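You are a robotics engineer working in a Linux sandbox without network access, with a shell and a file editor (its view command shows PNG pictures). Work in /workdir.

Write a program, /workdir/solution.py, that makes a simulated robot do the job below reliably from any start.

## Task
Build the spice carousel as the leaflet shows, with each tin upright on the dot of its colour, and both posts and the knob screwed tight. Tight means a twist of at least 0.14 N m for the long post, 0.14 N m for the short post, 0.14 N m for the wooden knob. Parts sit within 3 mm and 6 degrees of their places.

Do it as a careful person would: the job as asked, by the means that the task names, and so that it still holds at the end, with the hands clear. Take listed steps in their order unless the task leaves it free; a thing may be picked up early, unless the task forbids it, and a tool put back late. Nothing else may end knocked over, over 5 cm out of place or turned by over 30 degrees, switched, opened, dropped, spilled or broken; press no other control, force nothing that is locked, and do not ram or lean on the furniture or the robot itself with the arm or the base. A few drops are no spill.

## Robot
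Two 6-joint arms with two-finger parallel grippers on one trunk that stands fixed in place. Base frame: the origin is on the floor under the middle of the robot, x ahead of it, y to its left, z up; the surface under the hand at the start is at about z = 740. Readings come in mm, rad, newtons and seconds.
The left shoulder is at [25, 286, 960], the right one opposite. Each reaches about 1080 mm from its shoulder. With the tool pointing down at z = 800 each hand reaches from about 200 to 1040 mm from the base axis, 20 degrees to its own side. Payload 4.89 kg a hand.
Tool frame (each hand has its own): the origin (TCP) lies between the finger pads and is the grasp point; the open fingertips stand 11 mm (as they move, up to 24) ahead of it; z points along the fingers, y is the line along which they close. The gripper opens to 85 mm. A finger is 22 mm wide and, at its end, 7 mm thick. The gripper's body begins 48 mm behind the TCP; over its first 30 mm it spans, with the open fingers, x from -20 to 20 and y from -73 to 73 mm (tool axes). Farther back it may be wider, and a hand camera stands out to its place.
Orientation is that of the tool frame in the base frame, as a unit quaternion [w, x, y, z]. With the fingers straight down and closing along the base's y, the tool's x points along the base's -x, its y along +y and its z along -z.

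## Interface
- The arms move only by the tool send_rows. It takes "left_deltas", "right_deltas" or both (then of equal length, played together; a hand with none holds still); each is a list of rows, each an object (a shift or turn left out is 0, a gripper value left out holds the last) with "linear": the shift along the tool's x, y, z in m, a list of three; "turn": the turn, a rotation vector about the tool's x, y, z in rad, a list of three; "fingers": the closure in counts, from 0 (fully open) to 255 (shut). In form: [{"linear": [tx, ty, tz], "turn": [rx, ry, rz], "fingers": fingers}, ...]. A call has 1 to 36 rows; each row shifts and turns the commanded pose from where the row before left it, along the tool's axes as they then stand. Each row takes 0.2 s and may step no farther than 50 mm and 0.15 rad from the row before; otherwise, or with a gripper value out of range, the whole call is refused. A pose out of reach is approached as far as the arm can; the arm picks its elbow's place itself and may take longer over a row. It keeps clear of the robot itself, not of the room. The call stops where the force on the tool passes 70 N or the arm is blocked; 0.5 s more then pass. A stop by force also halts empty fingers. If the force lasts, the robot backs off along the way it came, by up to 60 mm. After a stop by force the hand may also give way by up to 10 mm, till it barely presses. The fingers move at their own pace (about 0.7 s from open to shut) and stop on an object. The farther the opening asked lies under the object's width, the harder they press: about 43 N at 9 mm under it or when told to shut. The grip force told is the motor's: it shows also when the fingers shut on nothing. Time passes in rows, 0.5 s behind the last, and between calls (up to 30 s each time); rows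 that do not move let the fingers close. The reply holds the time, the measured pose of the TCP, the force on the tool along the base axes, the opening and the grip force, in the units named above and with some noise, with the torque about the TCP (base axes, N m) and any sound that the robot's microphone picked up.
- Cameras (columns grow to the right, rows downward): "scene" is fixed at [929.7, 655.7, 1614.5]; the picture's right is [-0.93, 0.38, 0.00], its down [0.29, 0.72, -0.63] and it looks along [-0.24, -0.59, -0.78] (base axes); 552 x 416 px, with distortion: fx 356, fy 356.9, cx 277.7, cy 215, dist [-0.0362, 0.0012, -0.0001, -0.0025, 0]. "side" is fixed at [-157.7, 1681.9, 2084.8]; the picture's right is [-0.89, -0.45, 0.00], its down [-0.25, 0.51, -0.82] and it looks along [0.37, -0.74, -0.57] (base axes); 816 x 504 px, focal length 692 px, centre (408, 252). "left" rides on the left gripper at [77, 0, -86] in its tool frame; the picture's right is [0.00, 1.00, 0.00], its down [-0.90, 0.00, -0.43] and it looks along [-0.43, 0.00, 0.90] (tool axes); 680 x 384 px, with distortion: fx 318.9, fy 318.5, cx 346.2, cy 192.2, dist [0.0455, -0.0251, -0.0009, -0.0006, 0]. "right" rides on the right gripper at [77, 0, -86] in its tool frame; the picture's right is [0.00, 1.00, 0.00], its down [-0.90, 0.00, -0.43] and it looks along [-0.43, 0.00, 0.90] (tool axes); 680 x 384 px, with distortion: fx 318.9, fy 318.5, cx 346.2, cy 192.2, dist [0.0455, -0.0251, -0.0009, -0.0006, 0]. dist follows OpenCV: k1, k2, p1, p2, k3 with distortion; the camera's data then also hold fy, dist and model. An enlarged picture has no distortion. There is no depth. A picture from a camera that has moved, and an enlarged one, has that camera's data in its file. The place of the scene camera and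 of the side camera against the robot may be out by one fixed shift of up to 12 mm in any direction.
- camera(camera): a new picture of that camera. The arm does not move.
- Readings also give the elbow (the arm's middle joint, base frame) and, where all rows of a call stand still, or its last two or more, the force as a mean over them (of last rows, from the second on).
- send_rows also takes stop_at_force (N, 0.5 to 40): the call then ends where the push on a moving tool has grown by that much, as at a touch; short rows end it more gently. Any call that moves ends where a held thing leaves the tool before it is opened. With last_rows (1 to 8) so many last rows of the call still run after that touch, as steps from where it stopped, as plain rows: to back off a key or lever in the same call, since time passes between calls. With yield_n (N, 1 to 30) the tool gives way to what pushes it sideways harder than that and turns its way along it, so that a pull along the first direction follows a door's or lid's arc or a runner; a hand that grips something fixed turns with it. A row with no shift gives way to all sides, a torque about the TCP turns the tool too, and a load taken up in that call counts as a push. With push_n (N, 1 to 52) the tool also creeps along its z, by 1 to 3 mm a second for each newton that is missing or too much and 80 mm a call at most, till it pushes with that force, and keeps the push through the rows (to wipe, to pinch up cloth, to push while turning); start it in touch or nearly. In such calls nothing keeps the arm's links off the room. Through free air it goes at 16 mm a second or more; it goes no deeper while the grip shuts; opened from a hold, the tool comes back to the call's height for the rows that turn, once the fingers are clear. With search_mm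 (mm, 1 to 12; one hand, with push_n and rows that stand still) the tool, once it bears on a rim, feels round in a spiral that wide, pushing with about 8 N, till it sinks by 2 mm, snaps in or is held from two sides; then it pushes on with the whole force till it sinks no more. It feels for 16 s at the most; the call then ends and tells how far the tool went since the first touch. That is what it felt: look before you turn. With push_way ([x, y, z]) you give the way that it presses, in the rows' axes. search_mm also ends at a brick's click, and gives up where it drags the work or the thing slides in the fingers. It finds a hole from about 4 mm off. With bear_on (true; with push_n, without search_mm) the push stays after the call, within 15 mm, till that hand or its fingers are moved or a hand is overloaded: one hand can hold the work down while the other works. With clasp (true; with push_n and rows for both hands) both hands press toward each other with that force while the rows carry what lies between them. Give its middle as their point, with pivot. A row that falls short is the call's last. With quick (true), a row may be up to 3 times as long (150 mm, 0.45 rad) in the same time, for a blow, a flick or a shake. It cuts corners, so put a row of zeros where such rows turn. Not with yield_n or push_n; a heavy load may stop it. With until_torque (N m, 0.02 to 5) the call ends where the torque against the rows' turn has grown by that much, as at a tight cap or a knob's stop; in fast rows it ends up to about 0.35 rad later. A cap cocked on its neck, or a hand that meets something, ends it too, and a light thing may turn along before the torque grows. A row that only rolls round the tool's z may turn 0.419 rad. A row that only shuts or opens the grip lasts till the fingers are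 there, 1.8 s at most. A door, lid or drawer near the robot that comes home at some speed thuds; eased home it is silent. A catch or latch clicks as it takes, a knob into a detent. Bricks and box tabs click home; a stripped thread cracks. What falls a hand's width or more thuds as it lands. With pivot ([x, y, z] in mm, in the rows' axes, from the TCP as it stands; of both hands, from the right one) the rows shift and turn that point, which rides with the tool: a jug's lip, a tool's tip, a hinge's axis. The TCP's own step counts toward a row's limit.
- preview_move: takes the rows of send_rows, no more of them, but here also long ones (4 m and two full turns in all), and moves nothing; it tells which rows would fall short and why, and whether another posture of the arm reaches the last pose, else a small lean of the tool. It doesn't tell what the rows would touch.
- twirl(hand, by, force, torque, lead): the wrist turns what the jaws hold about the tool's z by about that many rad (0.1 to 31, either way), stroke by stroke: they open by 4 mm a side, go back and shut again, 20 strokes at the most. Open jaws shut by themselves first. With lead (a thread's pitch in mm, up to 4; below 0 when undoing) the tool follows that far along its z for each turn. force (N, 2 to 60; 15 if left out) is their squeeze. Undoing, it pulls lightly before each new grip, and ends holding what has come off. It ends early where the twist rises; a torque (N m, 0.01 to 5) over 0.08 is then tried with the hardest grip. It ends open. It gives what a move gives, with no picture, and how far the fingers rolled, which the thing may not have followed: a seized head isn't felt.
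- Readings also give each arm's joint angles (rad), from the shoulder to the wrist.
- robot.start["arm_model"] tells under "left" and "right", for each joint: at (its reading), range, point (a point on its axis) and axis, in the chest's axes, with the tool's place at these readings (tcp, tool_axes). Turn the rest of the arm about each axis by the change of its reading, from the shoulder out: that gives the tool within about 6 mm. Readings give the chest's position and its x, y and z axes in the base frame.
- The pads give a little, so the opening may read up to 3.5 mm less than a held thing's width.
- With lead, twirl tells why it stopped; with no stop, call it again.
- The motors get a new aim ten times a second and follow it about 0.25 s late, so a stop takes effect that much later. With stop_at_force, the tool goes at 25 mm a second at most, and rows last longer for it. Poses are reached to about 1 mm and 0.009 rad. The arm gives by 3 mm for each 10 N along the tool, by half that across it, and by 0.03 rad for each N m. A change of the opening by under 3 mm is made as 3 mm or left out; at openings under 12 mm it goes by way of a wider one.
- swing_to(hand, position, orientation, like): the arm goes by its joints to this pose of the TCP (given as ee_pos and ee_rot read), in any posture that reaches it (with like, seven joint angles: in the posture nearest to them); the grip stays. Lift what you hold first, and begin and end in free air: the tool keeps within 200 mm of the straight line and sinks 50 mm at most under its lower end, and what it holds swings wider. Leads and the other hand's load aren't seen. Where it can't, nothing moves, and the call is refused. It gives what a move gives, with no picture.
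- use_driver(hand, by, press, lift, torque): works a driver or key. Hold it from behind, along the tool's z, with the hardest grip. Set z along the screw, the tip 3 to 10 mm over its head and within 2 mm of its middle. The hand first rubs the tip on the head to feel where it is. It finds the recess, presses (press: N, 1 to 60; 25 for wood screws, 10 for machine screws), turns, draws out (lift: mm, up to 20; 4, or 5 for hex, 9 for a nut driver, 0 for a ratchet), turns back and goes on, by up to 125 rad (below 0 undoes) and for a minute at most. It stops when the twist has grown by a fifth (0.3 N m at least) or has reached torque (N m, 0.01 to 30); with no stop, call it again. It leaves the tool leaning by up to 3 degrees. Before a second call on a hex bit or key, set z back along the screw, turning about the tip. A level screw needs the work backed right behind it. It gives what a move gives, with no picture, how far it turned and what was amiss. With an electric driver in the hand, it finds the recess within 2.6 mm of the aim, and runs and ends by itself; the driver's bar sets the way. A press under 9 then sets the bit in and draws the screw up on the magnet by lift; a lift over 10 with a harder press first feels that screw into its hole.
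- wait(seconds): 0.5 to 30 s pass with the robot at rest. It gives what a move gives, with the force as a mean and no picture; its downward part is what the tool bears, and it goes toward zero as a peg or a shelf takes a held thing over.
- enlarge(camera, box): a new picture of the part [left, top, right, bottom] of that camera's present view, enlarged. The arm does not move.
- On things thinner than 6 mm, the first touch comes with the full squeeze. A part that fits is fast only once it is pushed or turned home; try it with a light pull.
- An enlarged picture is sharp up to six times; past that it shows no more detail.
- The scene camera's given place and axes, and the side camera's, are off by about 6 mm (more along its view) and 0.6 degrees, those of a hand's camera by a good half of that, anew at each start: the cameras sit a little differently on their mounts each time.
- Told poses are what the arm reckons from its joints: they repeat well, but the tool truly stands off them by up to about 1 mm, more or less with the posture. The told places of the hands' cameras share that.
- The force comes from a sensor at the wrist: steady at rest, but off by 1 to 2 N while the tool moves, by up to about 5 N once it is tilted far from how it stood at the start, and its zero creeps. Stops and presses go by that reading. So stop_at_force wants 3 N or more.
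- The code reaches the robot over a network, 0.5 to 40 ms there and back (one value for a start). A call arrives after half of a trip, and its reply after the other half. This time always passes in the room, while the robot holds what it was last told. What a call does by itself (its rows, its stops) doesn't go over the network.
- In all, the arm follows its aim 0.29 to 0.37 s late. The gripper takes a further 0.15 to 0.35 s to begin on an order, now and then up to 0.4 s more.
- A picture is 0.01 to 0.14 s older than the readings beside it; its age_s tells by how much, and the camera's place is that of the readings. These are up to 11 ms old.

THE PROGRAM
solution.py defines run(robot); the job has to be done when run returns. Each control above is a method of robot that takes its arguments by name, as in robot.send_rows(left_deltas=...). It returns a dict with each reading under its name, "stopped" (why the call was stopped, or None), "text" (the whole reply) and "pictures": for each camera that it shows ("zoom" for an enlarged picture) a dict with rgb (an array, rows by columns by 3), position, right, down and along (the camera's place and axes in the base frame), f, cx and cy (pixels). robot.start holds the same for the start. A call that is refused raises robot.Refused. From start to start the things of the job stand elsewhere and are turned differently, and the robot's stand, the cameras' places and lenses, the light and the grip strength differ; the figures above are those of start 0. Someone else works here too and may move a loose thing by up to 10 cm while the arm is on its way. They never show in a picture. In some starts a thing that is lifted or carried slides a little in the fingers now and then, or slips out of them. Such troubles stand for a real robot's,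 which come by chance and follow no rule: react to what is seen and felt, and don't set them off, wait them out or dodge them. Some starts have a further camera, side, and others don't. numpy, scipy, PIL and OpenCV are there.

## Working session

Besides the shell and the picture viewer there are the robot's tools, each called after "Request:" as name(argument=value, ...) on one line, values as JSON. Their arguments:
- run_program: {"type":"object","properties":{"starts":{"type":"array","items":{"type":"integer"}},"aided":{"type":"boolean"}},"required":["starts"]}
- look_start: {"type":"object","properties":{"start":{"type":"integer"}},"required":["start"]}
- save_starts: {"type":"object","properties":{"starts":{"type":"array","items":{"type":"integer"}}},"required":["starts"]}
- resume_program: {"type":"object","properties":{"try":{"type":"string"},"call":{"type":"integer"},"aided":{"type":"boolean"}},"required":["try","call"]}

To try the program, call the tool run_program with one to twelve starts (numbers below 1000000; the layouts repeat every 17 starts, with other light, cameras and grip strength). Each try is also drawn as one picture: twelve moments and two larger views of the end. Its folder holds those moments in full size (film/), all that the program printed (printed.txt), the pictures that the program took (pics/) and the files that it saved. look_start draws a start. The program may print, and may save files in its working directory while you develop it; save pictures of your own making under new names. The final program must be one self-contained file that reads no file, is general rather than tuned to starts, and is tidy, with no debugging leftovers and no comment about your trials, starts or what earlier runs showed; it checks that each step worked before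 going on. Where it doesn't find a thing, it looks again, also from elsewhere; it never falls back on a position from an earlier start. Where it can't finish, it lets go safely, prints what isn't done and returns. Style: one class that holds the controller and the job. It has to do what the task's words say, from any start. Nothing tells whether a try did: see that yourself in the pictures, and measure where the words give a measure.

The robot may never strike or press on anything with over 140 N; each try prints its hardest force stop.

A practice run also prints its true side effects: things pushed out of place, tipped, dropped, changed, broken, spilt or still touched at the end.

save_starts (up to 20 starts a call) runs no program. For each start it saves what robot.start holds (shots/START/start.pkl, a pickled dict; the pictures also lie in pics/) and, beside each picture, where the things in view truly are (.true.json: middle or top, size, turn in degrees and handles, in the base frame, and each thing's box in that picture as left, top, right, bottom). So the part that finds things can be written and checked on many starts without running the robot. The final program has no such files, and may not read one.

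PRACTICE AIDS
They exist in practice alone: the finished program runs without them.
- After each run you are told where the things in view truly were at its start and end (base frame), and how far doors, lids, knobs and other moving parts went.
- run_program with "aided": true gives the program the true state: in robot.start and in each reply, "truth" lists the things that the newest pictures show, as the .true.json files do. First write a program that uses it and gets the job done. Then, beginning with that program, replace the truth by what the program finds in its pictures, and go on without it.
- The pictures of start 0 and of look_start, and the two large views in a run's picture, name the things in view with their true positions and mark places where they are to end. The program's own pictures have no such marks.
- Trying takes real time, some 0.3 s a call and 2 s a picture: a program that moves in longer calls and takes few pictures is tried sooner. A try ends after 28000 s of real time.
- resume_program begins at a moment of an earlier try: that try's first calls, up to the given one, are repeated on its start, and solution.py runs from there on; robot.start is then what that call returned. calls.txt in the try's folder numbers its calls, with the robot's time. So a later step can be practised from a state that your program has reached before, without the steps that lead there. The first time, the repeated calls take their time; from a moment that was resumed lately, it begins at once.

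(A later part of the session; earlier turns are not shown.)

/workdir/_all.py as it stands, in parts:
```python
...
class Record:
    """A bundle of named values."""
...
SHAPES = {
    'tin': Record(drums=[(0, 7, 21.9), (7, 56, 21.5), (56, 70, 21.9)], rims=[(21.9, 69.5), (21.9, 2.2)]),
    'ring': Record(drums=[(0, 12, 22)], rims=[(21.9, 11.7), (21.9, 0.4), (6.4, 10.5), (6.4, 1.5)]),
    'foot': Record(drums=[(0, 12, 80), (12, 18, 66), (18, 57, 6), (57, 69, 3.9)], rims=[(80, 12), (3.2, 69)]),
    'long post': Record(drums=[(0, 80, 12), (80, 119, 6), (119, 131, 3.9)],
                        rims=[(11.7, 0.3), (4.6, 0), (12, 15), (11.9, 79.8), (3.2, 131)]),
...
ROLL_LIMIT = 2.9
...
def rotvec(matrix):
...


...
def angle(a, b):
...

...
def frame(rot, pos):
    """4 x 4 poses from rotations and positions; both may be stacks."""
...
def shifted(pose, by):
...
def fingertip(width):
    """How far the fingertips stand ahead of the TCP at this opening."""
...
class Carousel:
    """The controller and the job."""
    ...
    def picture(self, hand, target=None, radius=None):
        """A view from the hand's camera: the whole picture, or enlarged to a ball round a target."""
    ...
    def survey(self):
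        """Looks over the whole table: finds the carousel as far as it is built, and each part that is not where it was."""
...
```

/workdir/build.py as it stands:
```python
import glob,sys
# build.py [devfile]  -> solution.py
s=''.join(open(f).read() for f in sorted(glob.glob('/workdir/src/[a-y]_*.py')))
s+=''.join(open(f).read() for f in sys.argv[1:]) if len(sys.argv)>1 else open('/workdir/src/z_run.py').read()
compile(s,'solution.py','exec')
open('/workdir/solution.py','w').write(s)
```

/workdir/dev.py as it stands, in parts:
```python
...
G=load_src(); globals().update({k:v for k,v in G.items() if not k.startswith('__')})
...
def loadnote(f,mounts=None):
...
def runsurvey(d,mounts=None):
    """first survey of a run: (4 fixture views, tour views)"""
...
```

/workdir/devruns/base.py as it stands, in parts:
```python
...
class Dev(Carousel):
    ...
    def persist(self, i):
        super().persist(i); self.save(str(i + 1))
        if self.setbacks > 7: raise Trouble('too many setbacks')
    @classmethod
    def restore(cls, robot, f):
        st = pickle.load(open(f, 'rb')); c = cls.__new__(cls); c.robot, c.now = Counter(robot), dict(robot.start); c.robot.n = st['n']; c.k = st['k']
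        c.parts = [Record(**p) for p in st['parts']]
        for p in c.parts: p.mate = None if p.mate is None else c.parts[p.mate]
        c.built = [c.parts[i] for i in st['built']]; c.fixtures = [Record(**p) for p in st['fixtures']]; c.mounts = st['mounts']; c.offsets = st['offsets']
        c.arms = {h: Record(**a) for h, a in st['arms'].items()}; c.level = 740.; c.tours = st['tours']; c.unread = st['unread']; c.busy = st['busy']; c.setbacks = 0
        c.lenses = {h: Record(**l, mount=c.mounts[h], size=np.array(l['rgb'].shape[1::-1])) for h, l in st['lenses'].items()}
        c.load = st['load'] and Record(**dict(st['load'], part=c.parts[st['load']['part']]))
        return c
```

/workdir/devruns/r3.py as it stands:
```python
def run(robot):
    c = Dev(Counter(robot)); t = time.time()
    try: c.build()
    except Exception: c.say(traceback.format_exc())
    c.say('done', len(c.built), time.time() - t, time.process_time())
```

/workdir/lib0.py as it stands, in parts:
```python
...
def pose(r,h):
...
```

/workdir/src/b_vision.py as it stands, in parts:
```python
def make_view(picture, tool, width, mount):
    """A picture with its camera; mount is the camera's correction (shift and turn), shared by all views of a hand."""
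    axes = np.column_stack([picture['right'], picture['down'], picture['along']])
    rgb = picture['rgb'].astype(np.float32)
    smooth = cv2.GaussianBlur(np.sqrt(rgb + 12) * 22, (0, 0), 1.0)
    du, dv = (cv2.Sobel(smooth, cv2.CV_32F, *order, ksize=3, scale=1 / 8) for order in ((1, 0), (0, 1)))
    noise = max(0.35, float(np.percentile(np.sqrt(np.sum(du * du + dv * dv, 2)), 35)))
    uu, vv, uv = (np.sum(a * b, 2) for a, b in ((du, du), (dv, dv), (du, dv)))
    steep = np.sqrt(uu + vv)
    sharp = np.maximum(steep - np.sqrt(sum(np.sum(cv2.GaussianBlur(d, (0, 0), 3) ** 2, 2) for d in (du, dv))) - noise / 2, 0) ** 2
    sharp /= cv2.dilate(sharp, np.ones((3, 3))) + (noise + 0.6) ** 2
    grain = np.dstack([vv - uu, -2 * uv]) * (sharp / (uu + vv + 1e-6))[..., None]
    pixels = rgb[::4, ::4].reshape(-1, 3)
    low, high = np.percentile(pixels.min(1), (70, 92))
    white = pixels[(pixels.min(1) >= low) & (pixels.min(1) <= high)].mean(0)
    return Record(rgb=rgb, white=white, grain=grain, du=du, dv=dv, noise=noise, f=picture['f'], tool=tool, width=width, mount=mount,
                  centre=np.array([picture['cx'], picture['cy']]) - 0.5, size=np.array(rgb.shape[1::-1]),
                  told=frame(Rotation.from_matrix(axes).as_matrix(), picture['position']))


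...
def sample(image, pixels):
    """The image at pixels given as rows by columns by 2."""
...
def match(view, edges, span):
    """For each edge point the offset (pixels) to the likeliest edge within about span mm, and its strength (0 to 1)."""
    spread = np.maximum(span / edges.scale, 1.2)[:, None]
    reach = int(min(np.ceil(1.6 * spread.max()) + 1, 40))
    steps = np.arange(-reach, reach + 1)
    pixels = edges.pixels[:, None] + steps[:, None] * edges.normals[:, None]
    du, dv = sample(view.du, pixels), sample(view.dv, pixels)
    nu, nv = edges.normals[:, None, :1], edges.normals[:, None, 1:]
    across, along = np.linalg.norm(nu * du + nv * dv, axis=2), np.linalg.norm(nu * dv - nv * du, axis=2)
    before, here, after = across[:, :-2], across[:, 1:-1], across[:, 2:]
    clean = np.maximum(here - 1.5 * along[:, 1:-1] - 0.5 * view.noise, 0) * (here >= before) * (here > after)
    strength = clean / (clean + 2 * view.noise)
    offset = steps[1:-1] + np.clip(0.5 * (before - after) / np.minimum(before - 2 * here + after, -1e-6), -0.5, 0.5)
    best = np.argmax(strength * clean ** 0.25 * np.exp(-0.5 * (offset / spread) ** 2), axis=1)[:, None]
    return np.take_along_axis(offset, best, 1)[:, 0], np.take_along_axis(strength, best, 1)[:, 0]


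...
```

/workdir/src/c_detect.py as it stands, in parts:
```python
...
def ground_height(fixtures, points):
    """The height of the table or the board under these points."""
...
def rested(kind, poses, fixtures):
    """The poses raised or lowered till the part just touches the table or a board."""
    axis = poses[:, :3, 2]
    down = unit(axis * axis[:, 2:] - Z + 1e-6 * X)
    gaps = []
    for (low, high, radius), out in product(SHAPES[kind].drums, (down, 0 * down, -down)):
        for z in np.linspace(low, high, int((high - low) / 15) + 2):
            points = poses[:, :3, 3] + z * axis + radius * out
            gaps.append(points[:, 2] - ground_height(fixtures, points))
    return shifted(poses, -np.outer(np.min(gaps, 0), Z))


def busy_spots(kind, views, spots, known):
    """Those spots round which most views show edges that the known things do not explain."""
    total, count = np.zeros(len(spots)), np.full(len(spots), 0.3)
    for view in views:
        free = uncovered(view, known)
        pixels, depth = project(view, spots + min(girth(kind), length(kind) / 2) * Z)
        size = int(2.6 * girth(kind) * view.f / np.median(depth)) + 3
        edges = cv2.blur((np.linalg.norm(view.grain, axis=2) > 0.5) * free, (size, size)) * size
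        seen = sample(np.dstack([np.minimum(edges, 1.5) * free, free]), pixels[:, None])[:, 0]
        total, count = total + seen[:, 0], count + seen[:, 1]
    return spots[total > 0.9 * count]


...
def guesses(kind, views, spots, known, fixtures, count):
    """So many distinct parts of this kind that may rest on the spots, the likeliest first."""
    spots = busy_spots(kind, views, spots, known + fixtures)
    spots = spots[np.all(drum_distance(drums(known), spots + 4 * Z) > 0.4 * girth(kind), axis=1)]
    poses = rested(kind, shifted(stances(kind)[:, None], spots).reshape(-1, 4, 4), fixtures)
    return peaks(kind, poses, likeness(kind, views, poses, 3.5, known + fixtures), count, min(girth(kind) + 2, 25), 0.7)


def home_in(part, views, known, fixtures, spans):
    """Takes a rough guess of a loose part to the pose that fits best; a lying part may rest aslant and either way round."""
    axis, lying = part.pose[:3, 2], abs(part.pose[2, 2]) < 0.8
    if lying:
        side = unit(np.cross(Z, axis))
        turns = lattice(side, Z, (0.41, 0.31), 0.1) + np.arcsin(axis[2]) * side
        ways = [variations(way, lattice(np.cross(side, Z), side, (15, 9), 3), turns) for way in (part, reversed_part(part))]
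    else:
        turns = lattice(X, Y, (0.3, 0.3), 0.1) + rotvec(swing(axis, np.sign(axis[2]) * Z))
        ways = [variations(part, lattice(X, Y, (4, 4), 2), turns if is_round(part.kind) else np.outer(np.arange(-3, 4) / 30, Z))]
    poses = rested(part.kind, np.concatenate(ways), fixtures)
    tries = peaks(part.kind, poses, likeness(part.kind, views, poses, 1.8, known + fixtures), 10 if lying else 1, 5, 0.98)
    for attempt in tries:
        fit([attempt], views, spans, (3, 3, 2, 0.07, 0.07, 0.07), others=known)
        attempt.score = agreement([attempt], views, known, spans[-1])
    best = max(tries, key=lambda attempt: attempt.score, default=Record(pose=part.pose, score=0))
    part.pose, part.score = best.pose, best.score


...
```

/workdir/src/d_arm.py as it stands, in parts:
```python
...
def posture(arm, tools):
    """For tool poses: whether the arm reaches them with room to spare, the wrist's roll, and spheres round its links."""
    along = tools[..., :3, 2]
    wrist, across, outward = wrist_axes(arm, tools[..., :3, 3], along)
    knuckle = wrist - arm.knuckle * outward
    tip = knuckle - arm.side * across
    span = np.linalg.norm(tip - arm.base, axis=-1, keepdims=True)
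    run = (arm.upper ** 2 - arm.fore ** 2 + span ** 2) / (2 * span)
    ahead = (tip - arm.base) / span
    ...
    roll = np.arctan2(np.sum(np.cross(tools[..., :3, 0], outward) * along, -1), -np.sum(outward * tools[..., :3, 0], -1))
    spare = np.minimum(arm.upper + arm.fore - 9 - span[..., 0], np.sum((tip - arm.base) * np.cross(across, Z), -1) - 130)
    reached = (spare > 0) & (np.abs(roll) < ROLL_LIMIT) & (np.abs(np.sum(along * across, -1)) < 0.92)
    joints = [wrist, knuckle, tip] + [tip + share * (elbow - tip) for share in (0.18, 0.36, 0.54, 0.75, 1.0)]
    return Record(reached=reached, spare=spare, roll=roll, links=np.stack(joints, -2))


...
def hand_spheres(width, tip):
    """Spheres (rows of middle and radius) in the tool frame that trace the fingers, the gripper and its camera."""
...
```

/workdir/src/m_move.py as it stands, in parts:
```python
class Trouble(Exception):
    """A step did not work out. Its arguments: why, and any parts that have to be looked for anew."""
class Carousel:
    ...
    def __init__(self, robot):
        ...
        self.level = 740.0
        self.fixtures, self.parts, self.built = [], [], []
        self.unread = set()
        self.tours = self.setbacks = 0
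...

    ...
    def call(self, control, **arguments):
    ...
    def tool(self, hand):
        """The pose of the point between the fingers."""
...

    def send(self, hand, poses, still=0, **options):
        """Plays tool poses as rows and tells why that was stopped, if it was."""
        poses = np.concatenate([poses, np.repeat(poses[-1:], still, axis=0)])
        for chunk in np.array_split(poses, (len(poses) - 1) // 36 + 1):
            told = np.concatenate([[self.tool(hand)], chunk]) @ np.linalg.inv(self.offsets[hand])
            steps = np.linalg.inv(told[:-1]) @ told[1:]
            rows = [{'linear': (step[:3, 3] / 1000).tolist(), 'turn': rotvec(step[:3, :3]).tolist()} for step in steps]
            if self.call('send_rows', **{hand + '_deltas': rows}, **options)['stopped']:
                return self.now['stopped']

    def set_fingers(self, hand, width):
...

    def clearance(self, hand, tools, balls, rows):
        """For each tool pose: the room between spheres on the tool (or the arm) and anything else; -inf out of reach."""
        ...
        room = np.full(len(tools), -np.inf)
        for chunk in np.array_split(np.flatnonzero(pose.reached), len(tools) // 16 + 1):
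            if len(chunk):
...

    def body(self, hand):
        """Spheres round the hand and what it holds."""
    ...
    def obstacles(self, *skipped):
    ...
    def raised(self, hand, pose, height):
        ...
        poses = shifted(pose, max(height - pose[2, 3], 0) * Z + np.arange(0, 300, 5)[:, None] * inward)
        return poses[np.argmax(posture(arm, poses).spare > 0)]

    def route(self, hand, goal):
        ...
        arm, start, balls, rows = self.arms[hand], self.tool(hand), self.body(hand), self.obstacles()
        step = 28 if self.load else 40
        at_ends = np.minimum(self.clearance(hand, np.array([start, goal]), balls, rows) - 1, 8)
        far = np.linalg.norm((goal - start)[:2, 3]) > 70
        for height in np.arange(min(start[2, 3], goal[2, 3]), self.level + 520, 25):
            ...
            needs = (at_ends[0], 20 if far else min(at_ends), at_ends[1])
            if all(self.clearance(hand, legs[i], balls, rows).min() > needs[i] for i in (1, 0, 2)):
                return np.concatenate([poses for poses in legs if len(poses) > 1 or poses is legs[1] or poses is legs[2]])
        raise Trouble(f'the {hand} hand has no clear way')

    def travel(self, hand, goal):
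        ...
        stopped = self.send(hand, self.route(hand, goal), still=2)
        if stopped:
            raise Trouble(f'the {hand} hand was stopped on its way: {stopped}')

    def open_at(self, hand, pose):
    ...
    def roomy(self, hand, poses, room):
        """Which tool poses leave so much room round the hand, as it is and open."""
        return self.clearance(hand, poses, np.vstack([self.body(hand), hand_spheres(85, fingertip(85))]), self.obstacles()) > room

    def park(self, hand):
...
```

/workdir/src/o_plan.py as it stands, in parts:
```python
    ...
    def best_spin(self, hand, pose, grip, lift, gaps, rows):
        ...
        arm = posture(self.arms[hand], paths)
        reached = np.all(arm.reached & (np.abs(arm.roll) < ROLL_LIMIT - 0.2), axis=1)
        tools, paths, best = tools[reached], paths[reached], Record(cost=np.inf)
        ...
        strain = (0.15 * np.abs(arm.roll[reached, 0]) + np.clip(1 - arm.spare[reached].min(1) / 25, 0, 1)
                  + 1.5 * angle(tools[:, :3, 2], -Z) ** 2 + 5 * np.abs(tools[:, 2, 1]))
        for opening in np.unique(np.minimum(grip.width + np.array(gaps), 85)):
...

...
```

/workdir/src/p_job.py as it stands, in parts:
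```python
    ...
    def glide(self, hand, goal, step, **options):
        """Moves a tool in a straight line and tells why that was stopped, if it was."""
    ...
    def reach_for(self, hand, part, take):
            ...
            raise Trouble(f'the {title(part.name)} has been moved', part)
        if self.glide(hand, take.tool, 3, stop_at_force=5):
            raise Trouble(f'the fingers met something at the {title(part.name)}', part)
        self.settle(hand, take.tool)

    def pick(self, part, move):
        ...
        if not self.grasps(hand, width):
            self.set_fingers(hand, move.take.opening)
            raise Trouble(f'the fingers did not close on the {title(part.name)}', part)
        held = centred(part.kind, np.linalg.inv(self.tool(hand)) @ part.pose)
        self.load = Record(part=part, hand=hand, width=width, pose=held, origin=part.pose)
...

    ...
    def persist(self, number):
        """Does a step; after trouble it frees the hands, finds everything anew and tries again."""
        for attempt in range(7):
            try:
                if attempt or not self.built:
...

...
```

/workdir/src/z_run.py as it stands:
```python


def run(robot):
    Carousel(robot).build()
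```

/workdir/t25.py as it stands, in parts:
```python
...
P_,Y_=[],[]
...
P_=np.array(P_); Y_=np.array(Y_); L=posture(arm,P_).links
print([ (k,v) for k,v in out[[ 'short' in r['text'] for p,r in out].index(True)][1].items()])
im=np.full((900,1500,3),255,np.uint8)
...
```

```bash
cd /workdir && export OMP_NUM_THREADS=1 OPENBLAS_NUM_THREADS=1; python - <<'E'
def sub(p,*pairs):
    s=open(p).read()
    for a,b in pairs:
        assert s.count(a)==1,(p,a,s.count(a)); s=s.replace(a,b)
    open(p,'w').write(s)
open('ed.py','w').write('''def sub(p,*pairs):
    p='/workdir/src/'+p; s=open(p).read()
    for a,b in pairs:
        assert s.count(a)==1,(p,a,s.count(a)); s=s.replace(a,b)
    open(p,'w').write(s)
''')
sub('src/d_arm.py',
('''"""For tool poses: whether the arm reaches them with room to spare, the wrist's roll, and spheres round its links."""''',
 '''"""For tool poses: the reach that is left, the margin (about in mm) to any limit, the wrist's roll and points on the links."""'''),
('''    spare = np.minimum(arm.upper + arm.fore - 9 - span[..., 0], np.sum((tip - arm.base) * np.cross(across, Z), -1) - 130)
    reached = (spare > 0) & (np.abs(roll) < ROLL_LIMIT) & (np.abs(np.sum(along * across, -1)) < 0.92)
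    joints = [wrist, knuckle, tip] + [tip + share * (elbow - tip) for share in (0.18, 0.36, 0.54, 0.75, 1.0)]
    return Record(reached=reached, spare=spare, roll=roll, links=np.stack(joints, -2))
''','''    joints = np.stack([wrist, knuckle, tip]) - arm.base
    trunk = joints[..., 0] - 70 - np.clip(-20 - joints[..., 2], 0, 60) * 3
    other_arm = np.linalg.norm(joints[..., :2] - [40, -1.7 * arm.base[1]], axis=-1) - 265
    limits = [arm.upper + arm.fore - 10 - span[..., 0], np.sum(joints[2] * np.cross(across, Z), -1) - 140,
              100 * (ROLL_LIMIT - np.abs(roll)), 300 * (0.9 - np.abs(np.sum(along * across, -1))), *trunk, *other_arm]
    links = [wrist, knuckle, tip] + [tip + share * (elbow - tip) for share in (0.18, 0.36, 0.54, 0.75, 1.0)]
    return Record(reach=limits[0], spare=np.min(limits, 0), roll=roll, links=np.stack(links, -2))
'''))
sub('src/m_move.py',
("        self.fixtures, self.parts, self.built = [], [], []\n","        self.fixtures, self.parts, self.built, self.failures = [], [], [], []\n"),
('''    def send(self, hand, poses, still=0, **options):
        """Plays tool poses as rows and tells why that was stopped, if it was."""
        poses = np.concatenate([poses, np.repeat(poses[-1:], still, axis=0)])
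        for chunk in np.array_split(poses, (len(poses) - 1) // 36 + 1):
            told = np.concatenate([[self.tool(hand)], chunk]) @ np.linalg.inv(self.offsets[hand])
            steps = np.linalg.inv(told[:-1]) @ told[1:]
            rows = [{'linear': (step[:3, 3] / 1000).tolist(), 'turn': rotvec(step[:3, :3]).tolist()} for step in steps]
            if self.call('send_rows', **{hand + '_deltas': rows}, **options)['stopped']:
                return self.now['stopped']
''','''    def rows(self, hand, poses):
        """The argument that takes a tool from where it is through these poses."""
        told = np.concatenate([[self.tool(hand)], poses]) @ np.linalg.inv(self.offsets[hand])
        return {hand + '_deltas': [{'linear': (step[:3, 3] / 1000).tolist(), 'turn': rotvec(step[:3, :3]).tolist()}
                                   for step in np.linalg.inv(told[:-1]) @ told[1:]]}

    def send(self, hand, poses, still=0, **options):
        """Plays tool poses as rows and tells why that was stopped, if it was."""
        poses = np.concatenate([poses, np.repeat(poses[-1:], still, axis=0)])
        for chunk in np.array_split(poses, (len(poses) - 1) // 36 + 1):
            if self.call('send_rows', **self.rows(hand, chunk), **options)['stopped']:
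                return self.now['stopped']

    def reaches(self, hand, poses):
        """Whether the robot itself holds a way to be in reach."""
        some = poses[::-(len(poses) // 36 + 1)][::-1]
        return 'fall short' not in self.call('preview_move', **self.rows(hand, some))['text']

    def mishaps(self, tools):
        """For each tool pose: how often something went wrong near it during this step."""
        return sum(((np.linalg.norm(tools[:, :3, 3] - pose[:3, 3], axis=1) < 70)
                    & (np.sum(tools[:, :3, :3] * pose[:3, :3], axis=(1, 2)) > 2.95) for pose in self.failures), np.zeros(len(tools)))
'''),
('''    def clearance(self, hand, tools, balls, rows):''','''    def clearance(self, hand, tools, balls, rows, spare=0):'''),
("np.flatnonzero(pose.reached)","np.flatnonzero(pose.spare > spare)"),
("np.argmax(posture(arm, poses).spare > 0)","np.argmax(posture(arm, poses).reach > 0)"),
('''        step = 28 if self.load else 40
        at_ends = np.minimum(self.clearance(hand, np.array([start, goal]), balls, rows) - 1, 8)
''','''        step, spare = 28 if self.load else 40, min(posture(arm, start).spare, 0) - 5
        at_ends = np.minimum(self.clearance(hand, np.array([start, goal]), balls, rows, spare) - 1, 8)
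'''),
('''            if all(self.clearance(hand, legs[i], balls, rows).min() > needs[i] for i in (1, 0, 2)):
                return np.concatenate([poses for poses in legs if len(poses) > 1 or poses is legs[1] or poses is legs[2]])
        raise Trouble''','''            if all(self.clearance(hand, legs[i], balls, rows, spare).min() > needs[i] for i in (1, 0, 2)):
                way = np.concatenate(legs if len(legs[0]) > 1 else legs[1:])
                if self.reaches(hand, way):
                    return way
        self.failures.append(goal)
        raise Trouble'''),
('''        if stopped:
            raise Trouble(f'the {hand} hand was stopped on its way: {stopped}')
''','''        if stopped or np.linalg.norm((self.tool(hand) - goal)[:3] * [100, 100, 100, 1]) > 8:
            self.failures.append(goal)
            raise Trouble(f'the {hand} hand did not arrive: {stopped}')
'''),
('''        return self.clearance(hand, poses, np.vstack([self.body(hand), hand_spheres(85, fingertip(85))]), self.obstacles()) > room
''','''        balls = np.vstack([self.body(hand), hand_spheres(85, fingertip(85))])
        return (self.clearance(hand, poses, balls, self.obstacles()) > room) & (self.mishaps(poses) == 0)
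'''))
sub('src/o_plan.py',
("reached = np.all(arm.reached & (np.abs(arm.roll) < ROLL_LIMIT - 0.2), axis=1)","reached = np.all((arm.spare > 0) & (np.abs(arm.roll) < ROLL_LIMIT - 0.2), axis=1)"),
("+ 1.5 * angle(tools[:, :3, 2], -Z) ** 2 + 5 * np.abs(tools[:, 2, 1]))","+ 1.5 * angle(tools[:, :3, 2], -Z) ** 2 + 5 * np.abs(tools[:, 2, 1]) + 5 * self.mishaps(tools))"))
sub('src/p_job.py',
('''        if self.glide(hand, take.tool, 3, stop_at_force=5):
            raise''','''        if self.glide(hand, take.tool, 3, stop_at_force=5):
            self.failures.append(take.tool)
            raise'''),
('''            self.set_fingers(hand, move.take.opening)
            raise''','''            self.set_fingers(hand, move.take.opening)
            self.failures.append(move.take.tool)
            raise'''),
('''        for attempt in range(7):
            try:''','''        self.failures = []
        for attempt in range(7):
            try:'''))
E
sed -i "s/c.setbacks = 0/c.setbacks = 0; c.failures = []/" devruns/base.py
python - <<'E'
s=open('/workdir/t25.py').read()
s=s[:s.index("print([ (k,v)")]+'''
sp=posture(arm,P_).spare
print('bad',np.sort(sp[Y_!='ok']).round()[-12:],'ok rejected',np.mean(sp[Y_=='ok']<0))
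'''
open('/workdir/t25.py','w').write(s)
E
python t25.py; python t26.py | tail -1; grep -n "reached" src/*.py | cut -c1-90; cat t8.py
```

```text
bad [-110. -106. -100.  -98.  -96.  -96.  -94.  -84.  -59.  -38.  -22.   -8.] ok rejected 0.05692715772291369
src/o_plan.py:13:        reached = np.all((arm.spare > 0) & (np.abs(arm.roll) < ROLL_LIMIT
src/o_plan.py:14:        tools, paths, best = tools[reached], paths[reached], Record(cost=
src/o_plan.py:17:        strain = (0.15 * np.abs(arm.roll[reached, 0]) + np.clip(1 - arm.s
from dev import *
import sys,time
START=pickle.load(open('shots/0/start.pkl','rb'))
def ctrl(f):
    F=pickle.load(open(f+'/found.pkl','rb'))
    c=Carousel(Record(start=START)); c.fixtures=[Record(**vars(p)) for p in F['fixtures']]; c.parts=[Record(**vars(p)) for p in F['parts']]
    for p in c.parts:
        p.name=p.name.split()[0] if p.kind=='tin' else p.kind; p.seen_by=None
        if abs(p.pose[2,2])>.998: p.pose=levelled(p)
    return c
def one(f):
    s=int(f.split('start')[1].split('/')[0])%17; c=ctrl(f); t=time.time(); out='%d:'%s
    foot=[p for p in c.parts if p.kind=='foot'][0]; c.built=[foot]
    for name,mate,h in STEPS:
        m=[p for p in c.built if p.kind==mate][0]; p=[p for p in c.parts if p.name==name and p not in c.built][0]
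        seat=m.pose@frame(np.eye(3),pockets(mate)[SHAPES[mate].colours.index(name)] if name in TINTS else h*Z); 
        for k in range(4):
            try: pl=c.plan(p,seat,k)
            except Trouble as e: out+=' [%s]'%str(e)[:50]; break
            if pl.cost>7 and pl.direct or k>0 and not pl.direct or pl.cost>15: out+=' %s(%s%s %.0f r%.0f)'%(name[:7],pl.hand[0],pl.grip.name,pl.cost,pl.take.room)
            p.pose=pl.goal
            if pl.direct: break
        p.pose=seat; c.built.append(p)
    return out.replace(', ',',')+' t %.0f'%(time.time()-t)
if __name__=='__main__':
    from multiprocessing import Pool
    cv2.setNumThreads(1)
    for o in Pool(2).imap(one,sys.argv[1:]): print(o,flush=True)Traceback (most recent call last):
  File "/workdir/t26.py", line 17, in <module>
    goal=shifted(c.way_down(g,30).tool,30*Z); show(c,'right',goal)
                                              ~~~~^^^^^^^^^^^^^^^^
  File "/workdir/t26.py", line 4, in show
    p=posture(arm,np.array([start,goal])); print('start',start[:3,3],start[:3,2],'goal',goal[:3,3],goal[:3,2],'spare',p.spare,'roll',p.roll,p.reached,c.clearance(hand,np.array([start,goal]),balls,rows))
                                                                                                                                            ^^^^^^^^^
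AttributeError: 'Record' object has no attribute 'reached'. Did you mean: 'reach'?
```

```bash
cd /workdir && export OMP_NUM_THREADS=1 OPENBLAS_NUM_THREADS=1; sed -i 's/p.reached,//' t26.py; python t26.py | grep -vE "^[0-9]+ \["; ls -d runs/*/found.pkl | wc -l; time python t8.py $(ls runs/*/found.pkl | xargs -n1 dirname) 2>&1 | cut -c1-330
```

```text
start [ 893.24 -474.4   869.27] [ 0.21  0.94 -0.27] goal [ 878.08 -448.19  830.36] [ 0.27 -0.04 -0.96] spare [ -6.35 157.13] roll [ 0.73 -0.06] [-inf  38.]
33
start [ 893.24 -474.4   869.27] [ 0.21  0.94 -0.27] goal [ 938.08 -408.19  830.36] [ 0.27 -0.04 -0.96] spare [-6.35 96.55] roll [0.73 0.01] [-inf  38.]
41
13
2: white(r(-15,55,13) 7 r25) small c(l(0,18,-2) 11 r2) short p(r('ends',4) 27 r4) short p(r(60,35,3) 16 r12) t 64
4: ring(l(15,6,1) 12 r4) small c(l(0,18,-2) 11 r2) short p(r(-60,35,6) 17 r3) grey(r(60,45,13) 16 r4) t 55
0: small c(l(0,18,-2) 11 r2) t 49
1: small c(l(0,18,-2) 11 r2) t 52
5: small c(l(0,18,-2) 11 r2) pink(r(-30,55,8) 10 r22) t 52
6: small c(l(0,18,-2) 11 r2) t 54
7: small c(l(0,18,-2) 11 r2) pink(r(-15,55,13) 9 r21) knob(r(-72,24,8) 21 r35) knob(r(15,24,8) 12 r21) t 52
10: small c(l(0,18,-2) 11 r2) t 55
12: small c(l(0,18,-2) 11 r2) pink(r(-15,55,13) 9 r17) t 52
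13: small c(l(0,18,-2) 11 r2) short p(r(-90,35,3) 21 r20) short p(r(60,35,3) 16 r12) t 55
14: red(r(72,35,13) 15 r9) small c(l(0,18,-2) 11 r2) t 72
15: small c(l(0,18,-2) 11 r2) short p(r(120,35,3) 23 r10) short p(r(60,35,10) 14 r20) beige(r(72,45,8) 17 r15) t 83
16: small c(l(0,18,-2) 11 r2) short p(r(-45,45,0) 18 r4) t 79
real	6m51.873s
user	12m51.043s
sys	0m0.192s
```

```bash
cd /workdir && export OMP_NUM_THREADS=1 OPENBLAS_NUM_THREADS=1; cat > t27.py <<'E'
from dev import *
import sys,time,resource
def rss(): return resource.getrusage(resource.RUSAGE_SELF).ru_maxrss//1024
d='runs/'+sys.argv[1]
START=pickle.load(open('shots/0/start.pkl','rb'))
c=Carousel(Record(start=START)); n=loadnote(sorted(glob.glob(d+'/n*.pkl'))[0])
print('base',rss()); a,vs=runsurvey(d,c.mounts); print('views',rss())
c.fixtures=n.fixtures[:3]; c.tour=lambda:vs; c.park=lambda h:None; c.find_fingers=lambda v:None; t=time.time()
c.note=lambda w,**k:print(k['kind'],rss(),'%.0fs'%(time.time()-t),*['%s %.2f'%(p.name[:5],p.score) for p in k['found']])
c.survey()
E
python t27.py 022_start123
```

```text
base 159
views 401
large carrier 495 6s large 1.19
small carrier 495 10s small 1.23
foot 495 11s foot 1.07
tin 511 21s orang 1.26 blue 1.24 yello 1.22 teal 1.22 pink 1.20 purpl 1.16 red 1.16 green 1.12 beige 1.02 grey 1.01 brown 1.00 white 0.91
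ring 511 22s ring 1.32 ring 1.26
long post 511 26s long  0.64
knob 511 30s knob 1.03
short post 511 35s short 0.63
```

```bash
cd /workdir && export OMP_NUM_THREADS=1 OPENBLAS_NUM_THREADS=1; python - <<'E'
from ed import sub
sub('b_vision.py',
("    rgb = picture['rgb'].astype(np.float32)\n    smooth = cv2.GaussianBlur(np.sqrt(rgb + 12) * 22, (0, 0), 1.0)",
 "    rgb = np.array(picture['rgb'], np.uint8)\n    smooth = cv2.GaussianBlur(np.sqrt(rgb.astype(np.float32) + 12) * 22, (0, 0), 1.0)"),
('''    white = pixels[(pixels.min(1) >= low) & (pixels.min(1) <= high)].mean(0)
    return Record(rgb=rgb, white=white, grain=grain, du=du, dv=dv, noise=noise, f=picture['f'], tool=tool, width=width, mount=mount,
                  centre=np.array([picture['cx'], picture['cy']]) - 0.5, size=np.array(rgb.shape[1::-1]),
                  told=frame(Rotation.from_matrix(axes).as_matrix(), picture['position']))
''','''    white = pixels[(pixels.min(1) >= low) & (pixels.min(1) <= high)].mean(0, np.float32)
    return Record(rgb=rgb, white=white, grain=grain.astype(np.float16), slopes=[np.int16(128 * d) for d in (du, dv)], noise=noise,
                  f=picture['f'], centre=np.array([picture['cx'], picture['cy']]) - 0.5, size=np.array(rgb.shape[1::-1]),
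                  told=frame(Rotation.from_matrix(axes).as_matrix(), picture['position']), tool=tool, width=width, mount=mount)
'''),
("du, dv = sample(view.du, pixels), sample(view.dv, pixels)","du, dv = (sample(slope, pixels) / 128 for slope in view.slopes)"))
sub('c_detect.py',("np.linalg.norm(view.grain, axis=2)","np.linalg.norm(np.float32(view.grain), axis=2)"))
E
python t27.py 022_start123; cat > t28.py <<'E'
import tracemalloc,sys
src=open('t27.py').read().replace('c.survey()','')
exec(src)
tracemalloc.start()
import dev
def wrapf(name):
    f=G[name]
    def w(*a,**k):
        b=tracemalloc.get_traced_memory()[0]; tracemalloc.reset_peak(); r=f(*a,**k); p=(tracemalloc.get_traced_memory()[1]-b)/1e6
        if p>25: print('   ',name,round(p))
        return r
    G[name]=w
for n_ in ('likeness','rested','busy_spots','drum_distance','fit','peaks','variations'): wrapf(n_)
c.survey()
E
python t28.py 022_start123 | grep "   "
```

```text
base 142
views 256
large carrier 348 6s large 1.19
small carrier 353 11s small 1.23
foot 353 12s foot 1.07
tin 355 23s orang 1.26 blue 1.24 yello 1.22 teal 1.22 pink 1.20 purpl 1.16 red 1.16 green 1.12 beige 1.02 grey 1.01 brown 1.00 white 0.91
ring 355 24s ring 1.32 ring 1.26
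long post 355 28s long  0.64
knob 355 31s knob 1.03
short post 355 37s short 0.63
    likeness 27
    rested 41
    likeness 64
    rested 45
    likeness 68
    rested 84
    likeness 66
    likeness 27
    likeness 32
    likeness 28
```

```bash
cd /workdir && export OMP_NUM_THREADS=1 OPENBLAS_NUM_THREADS=1; python - <<'E'
from ed import sub
sub('c_detect.py',
("    gaps = []\n    for (low, high, radius), out in product(SHAPES[kind].drums, (down, 0 * down, -down)):","    gaps = np.inf\n    for (low, high, radius), out in product(SHAPES[kind].drums, (down, 0 * down, -down)):"),
("            gaps.append(points[:, 2] - ground_height(fixtures, points))\n    return shifted(poses, -np.outer(np.min(gaps, 0), Z))",
 "            gaps = np.minimum(gaps, points[:, 2] - ground_height(fixtures, points))\n    return shifted(poses, -np.outer(gaps, Z))"))
E
sed -i 's/self.setbacks > 7/self.setbacks > 12/' devruns/base.py; python t27.py 021_start104 | tail -5; python build.py devruns/base.py devruns/r3.py
```

```text
tin 365 20s yello 1.36 brown 1.33 blue 1.30 pink 1.23 purpl 1.22 teal 1.22 red 1.18 beige 1.17 green 1.17 orang 1.11 white 1.09 grey 1.06
ring 365 21s ring 1.33 ring 1.32
long post 365 23s long  0.74
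knob 365 26s knob 1.03
short post 365 33s short 0.82
```

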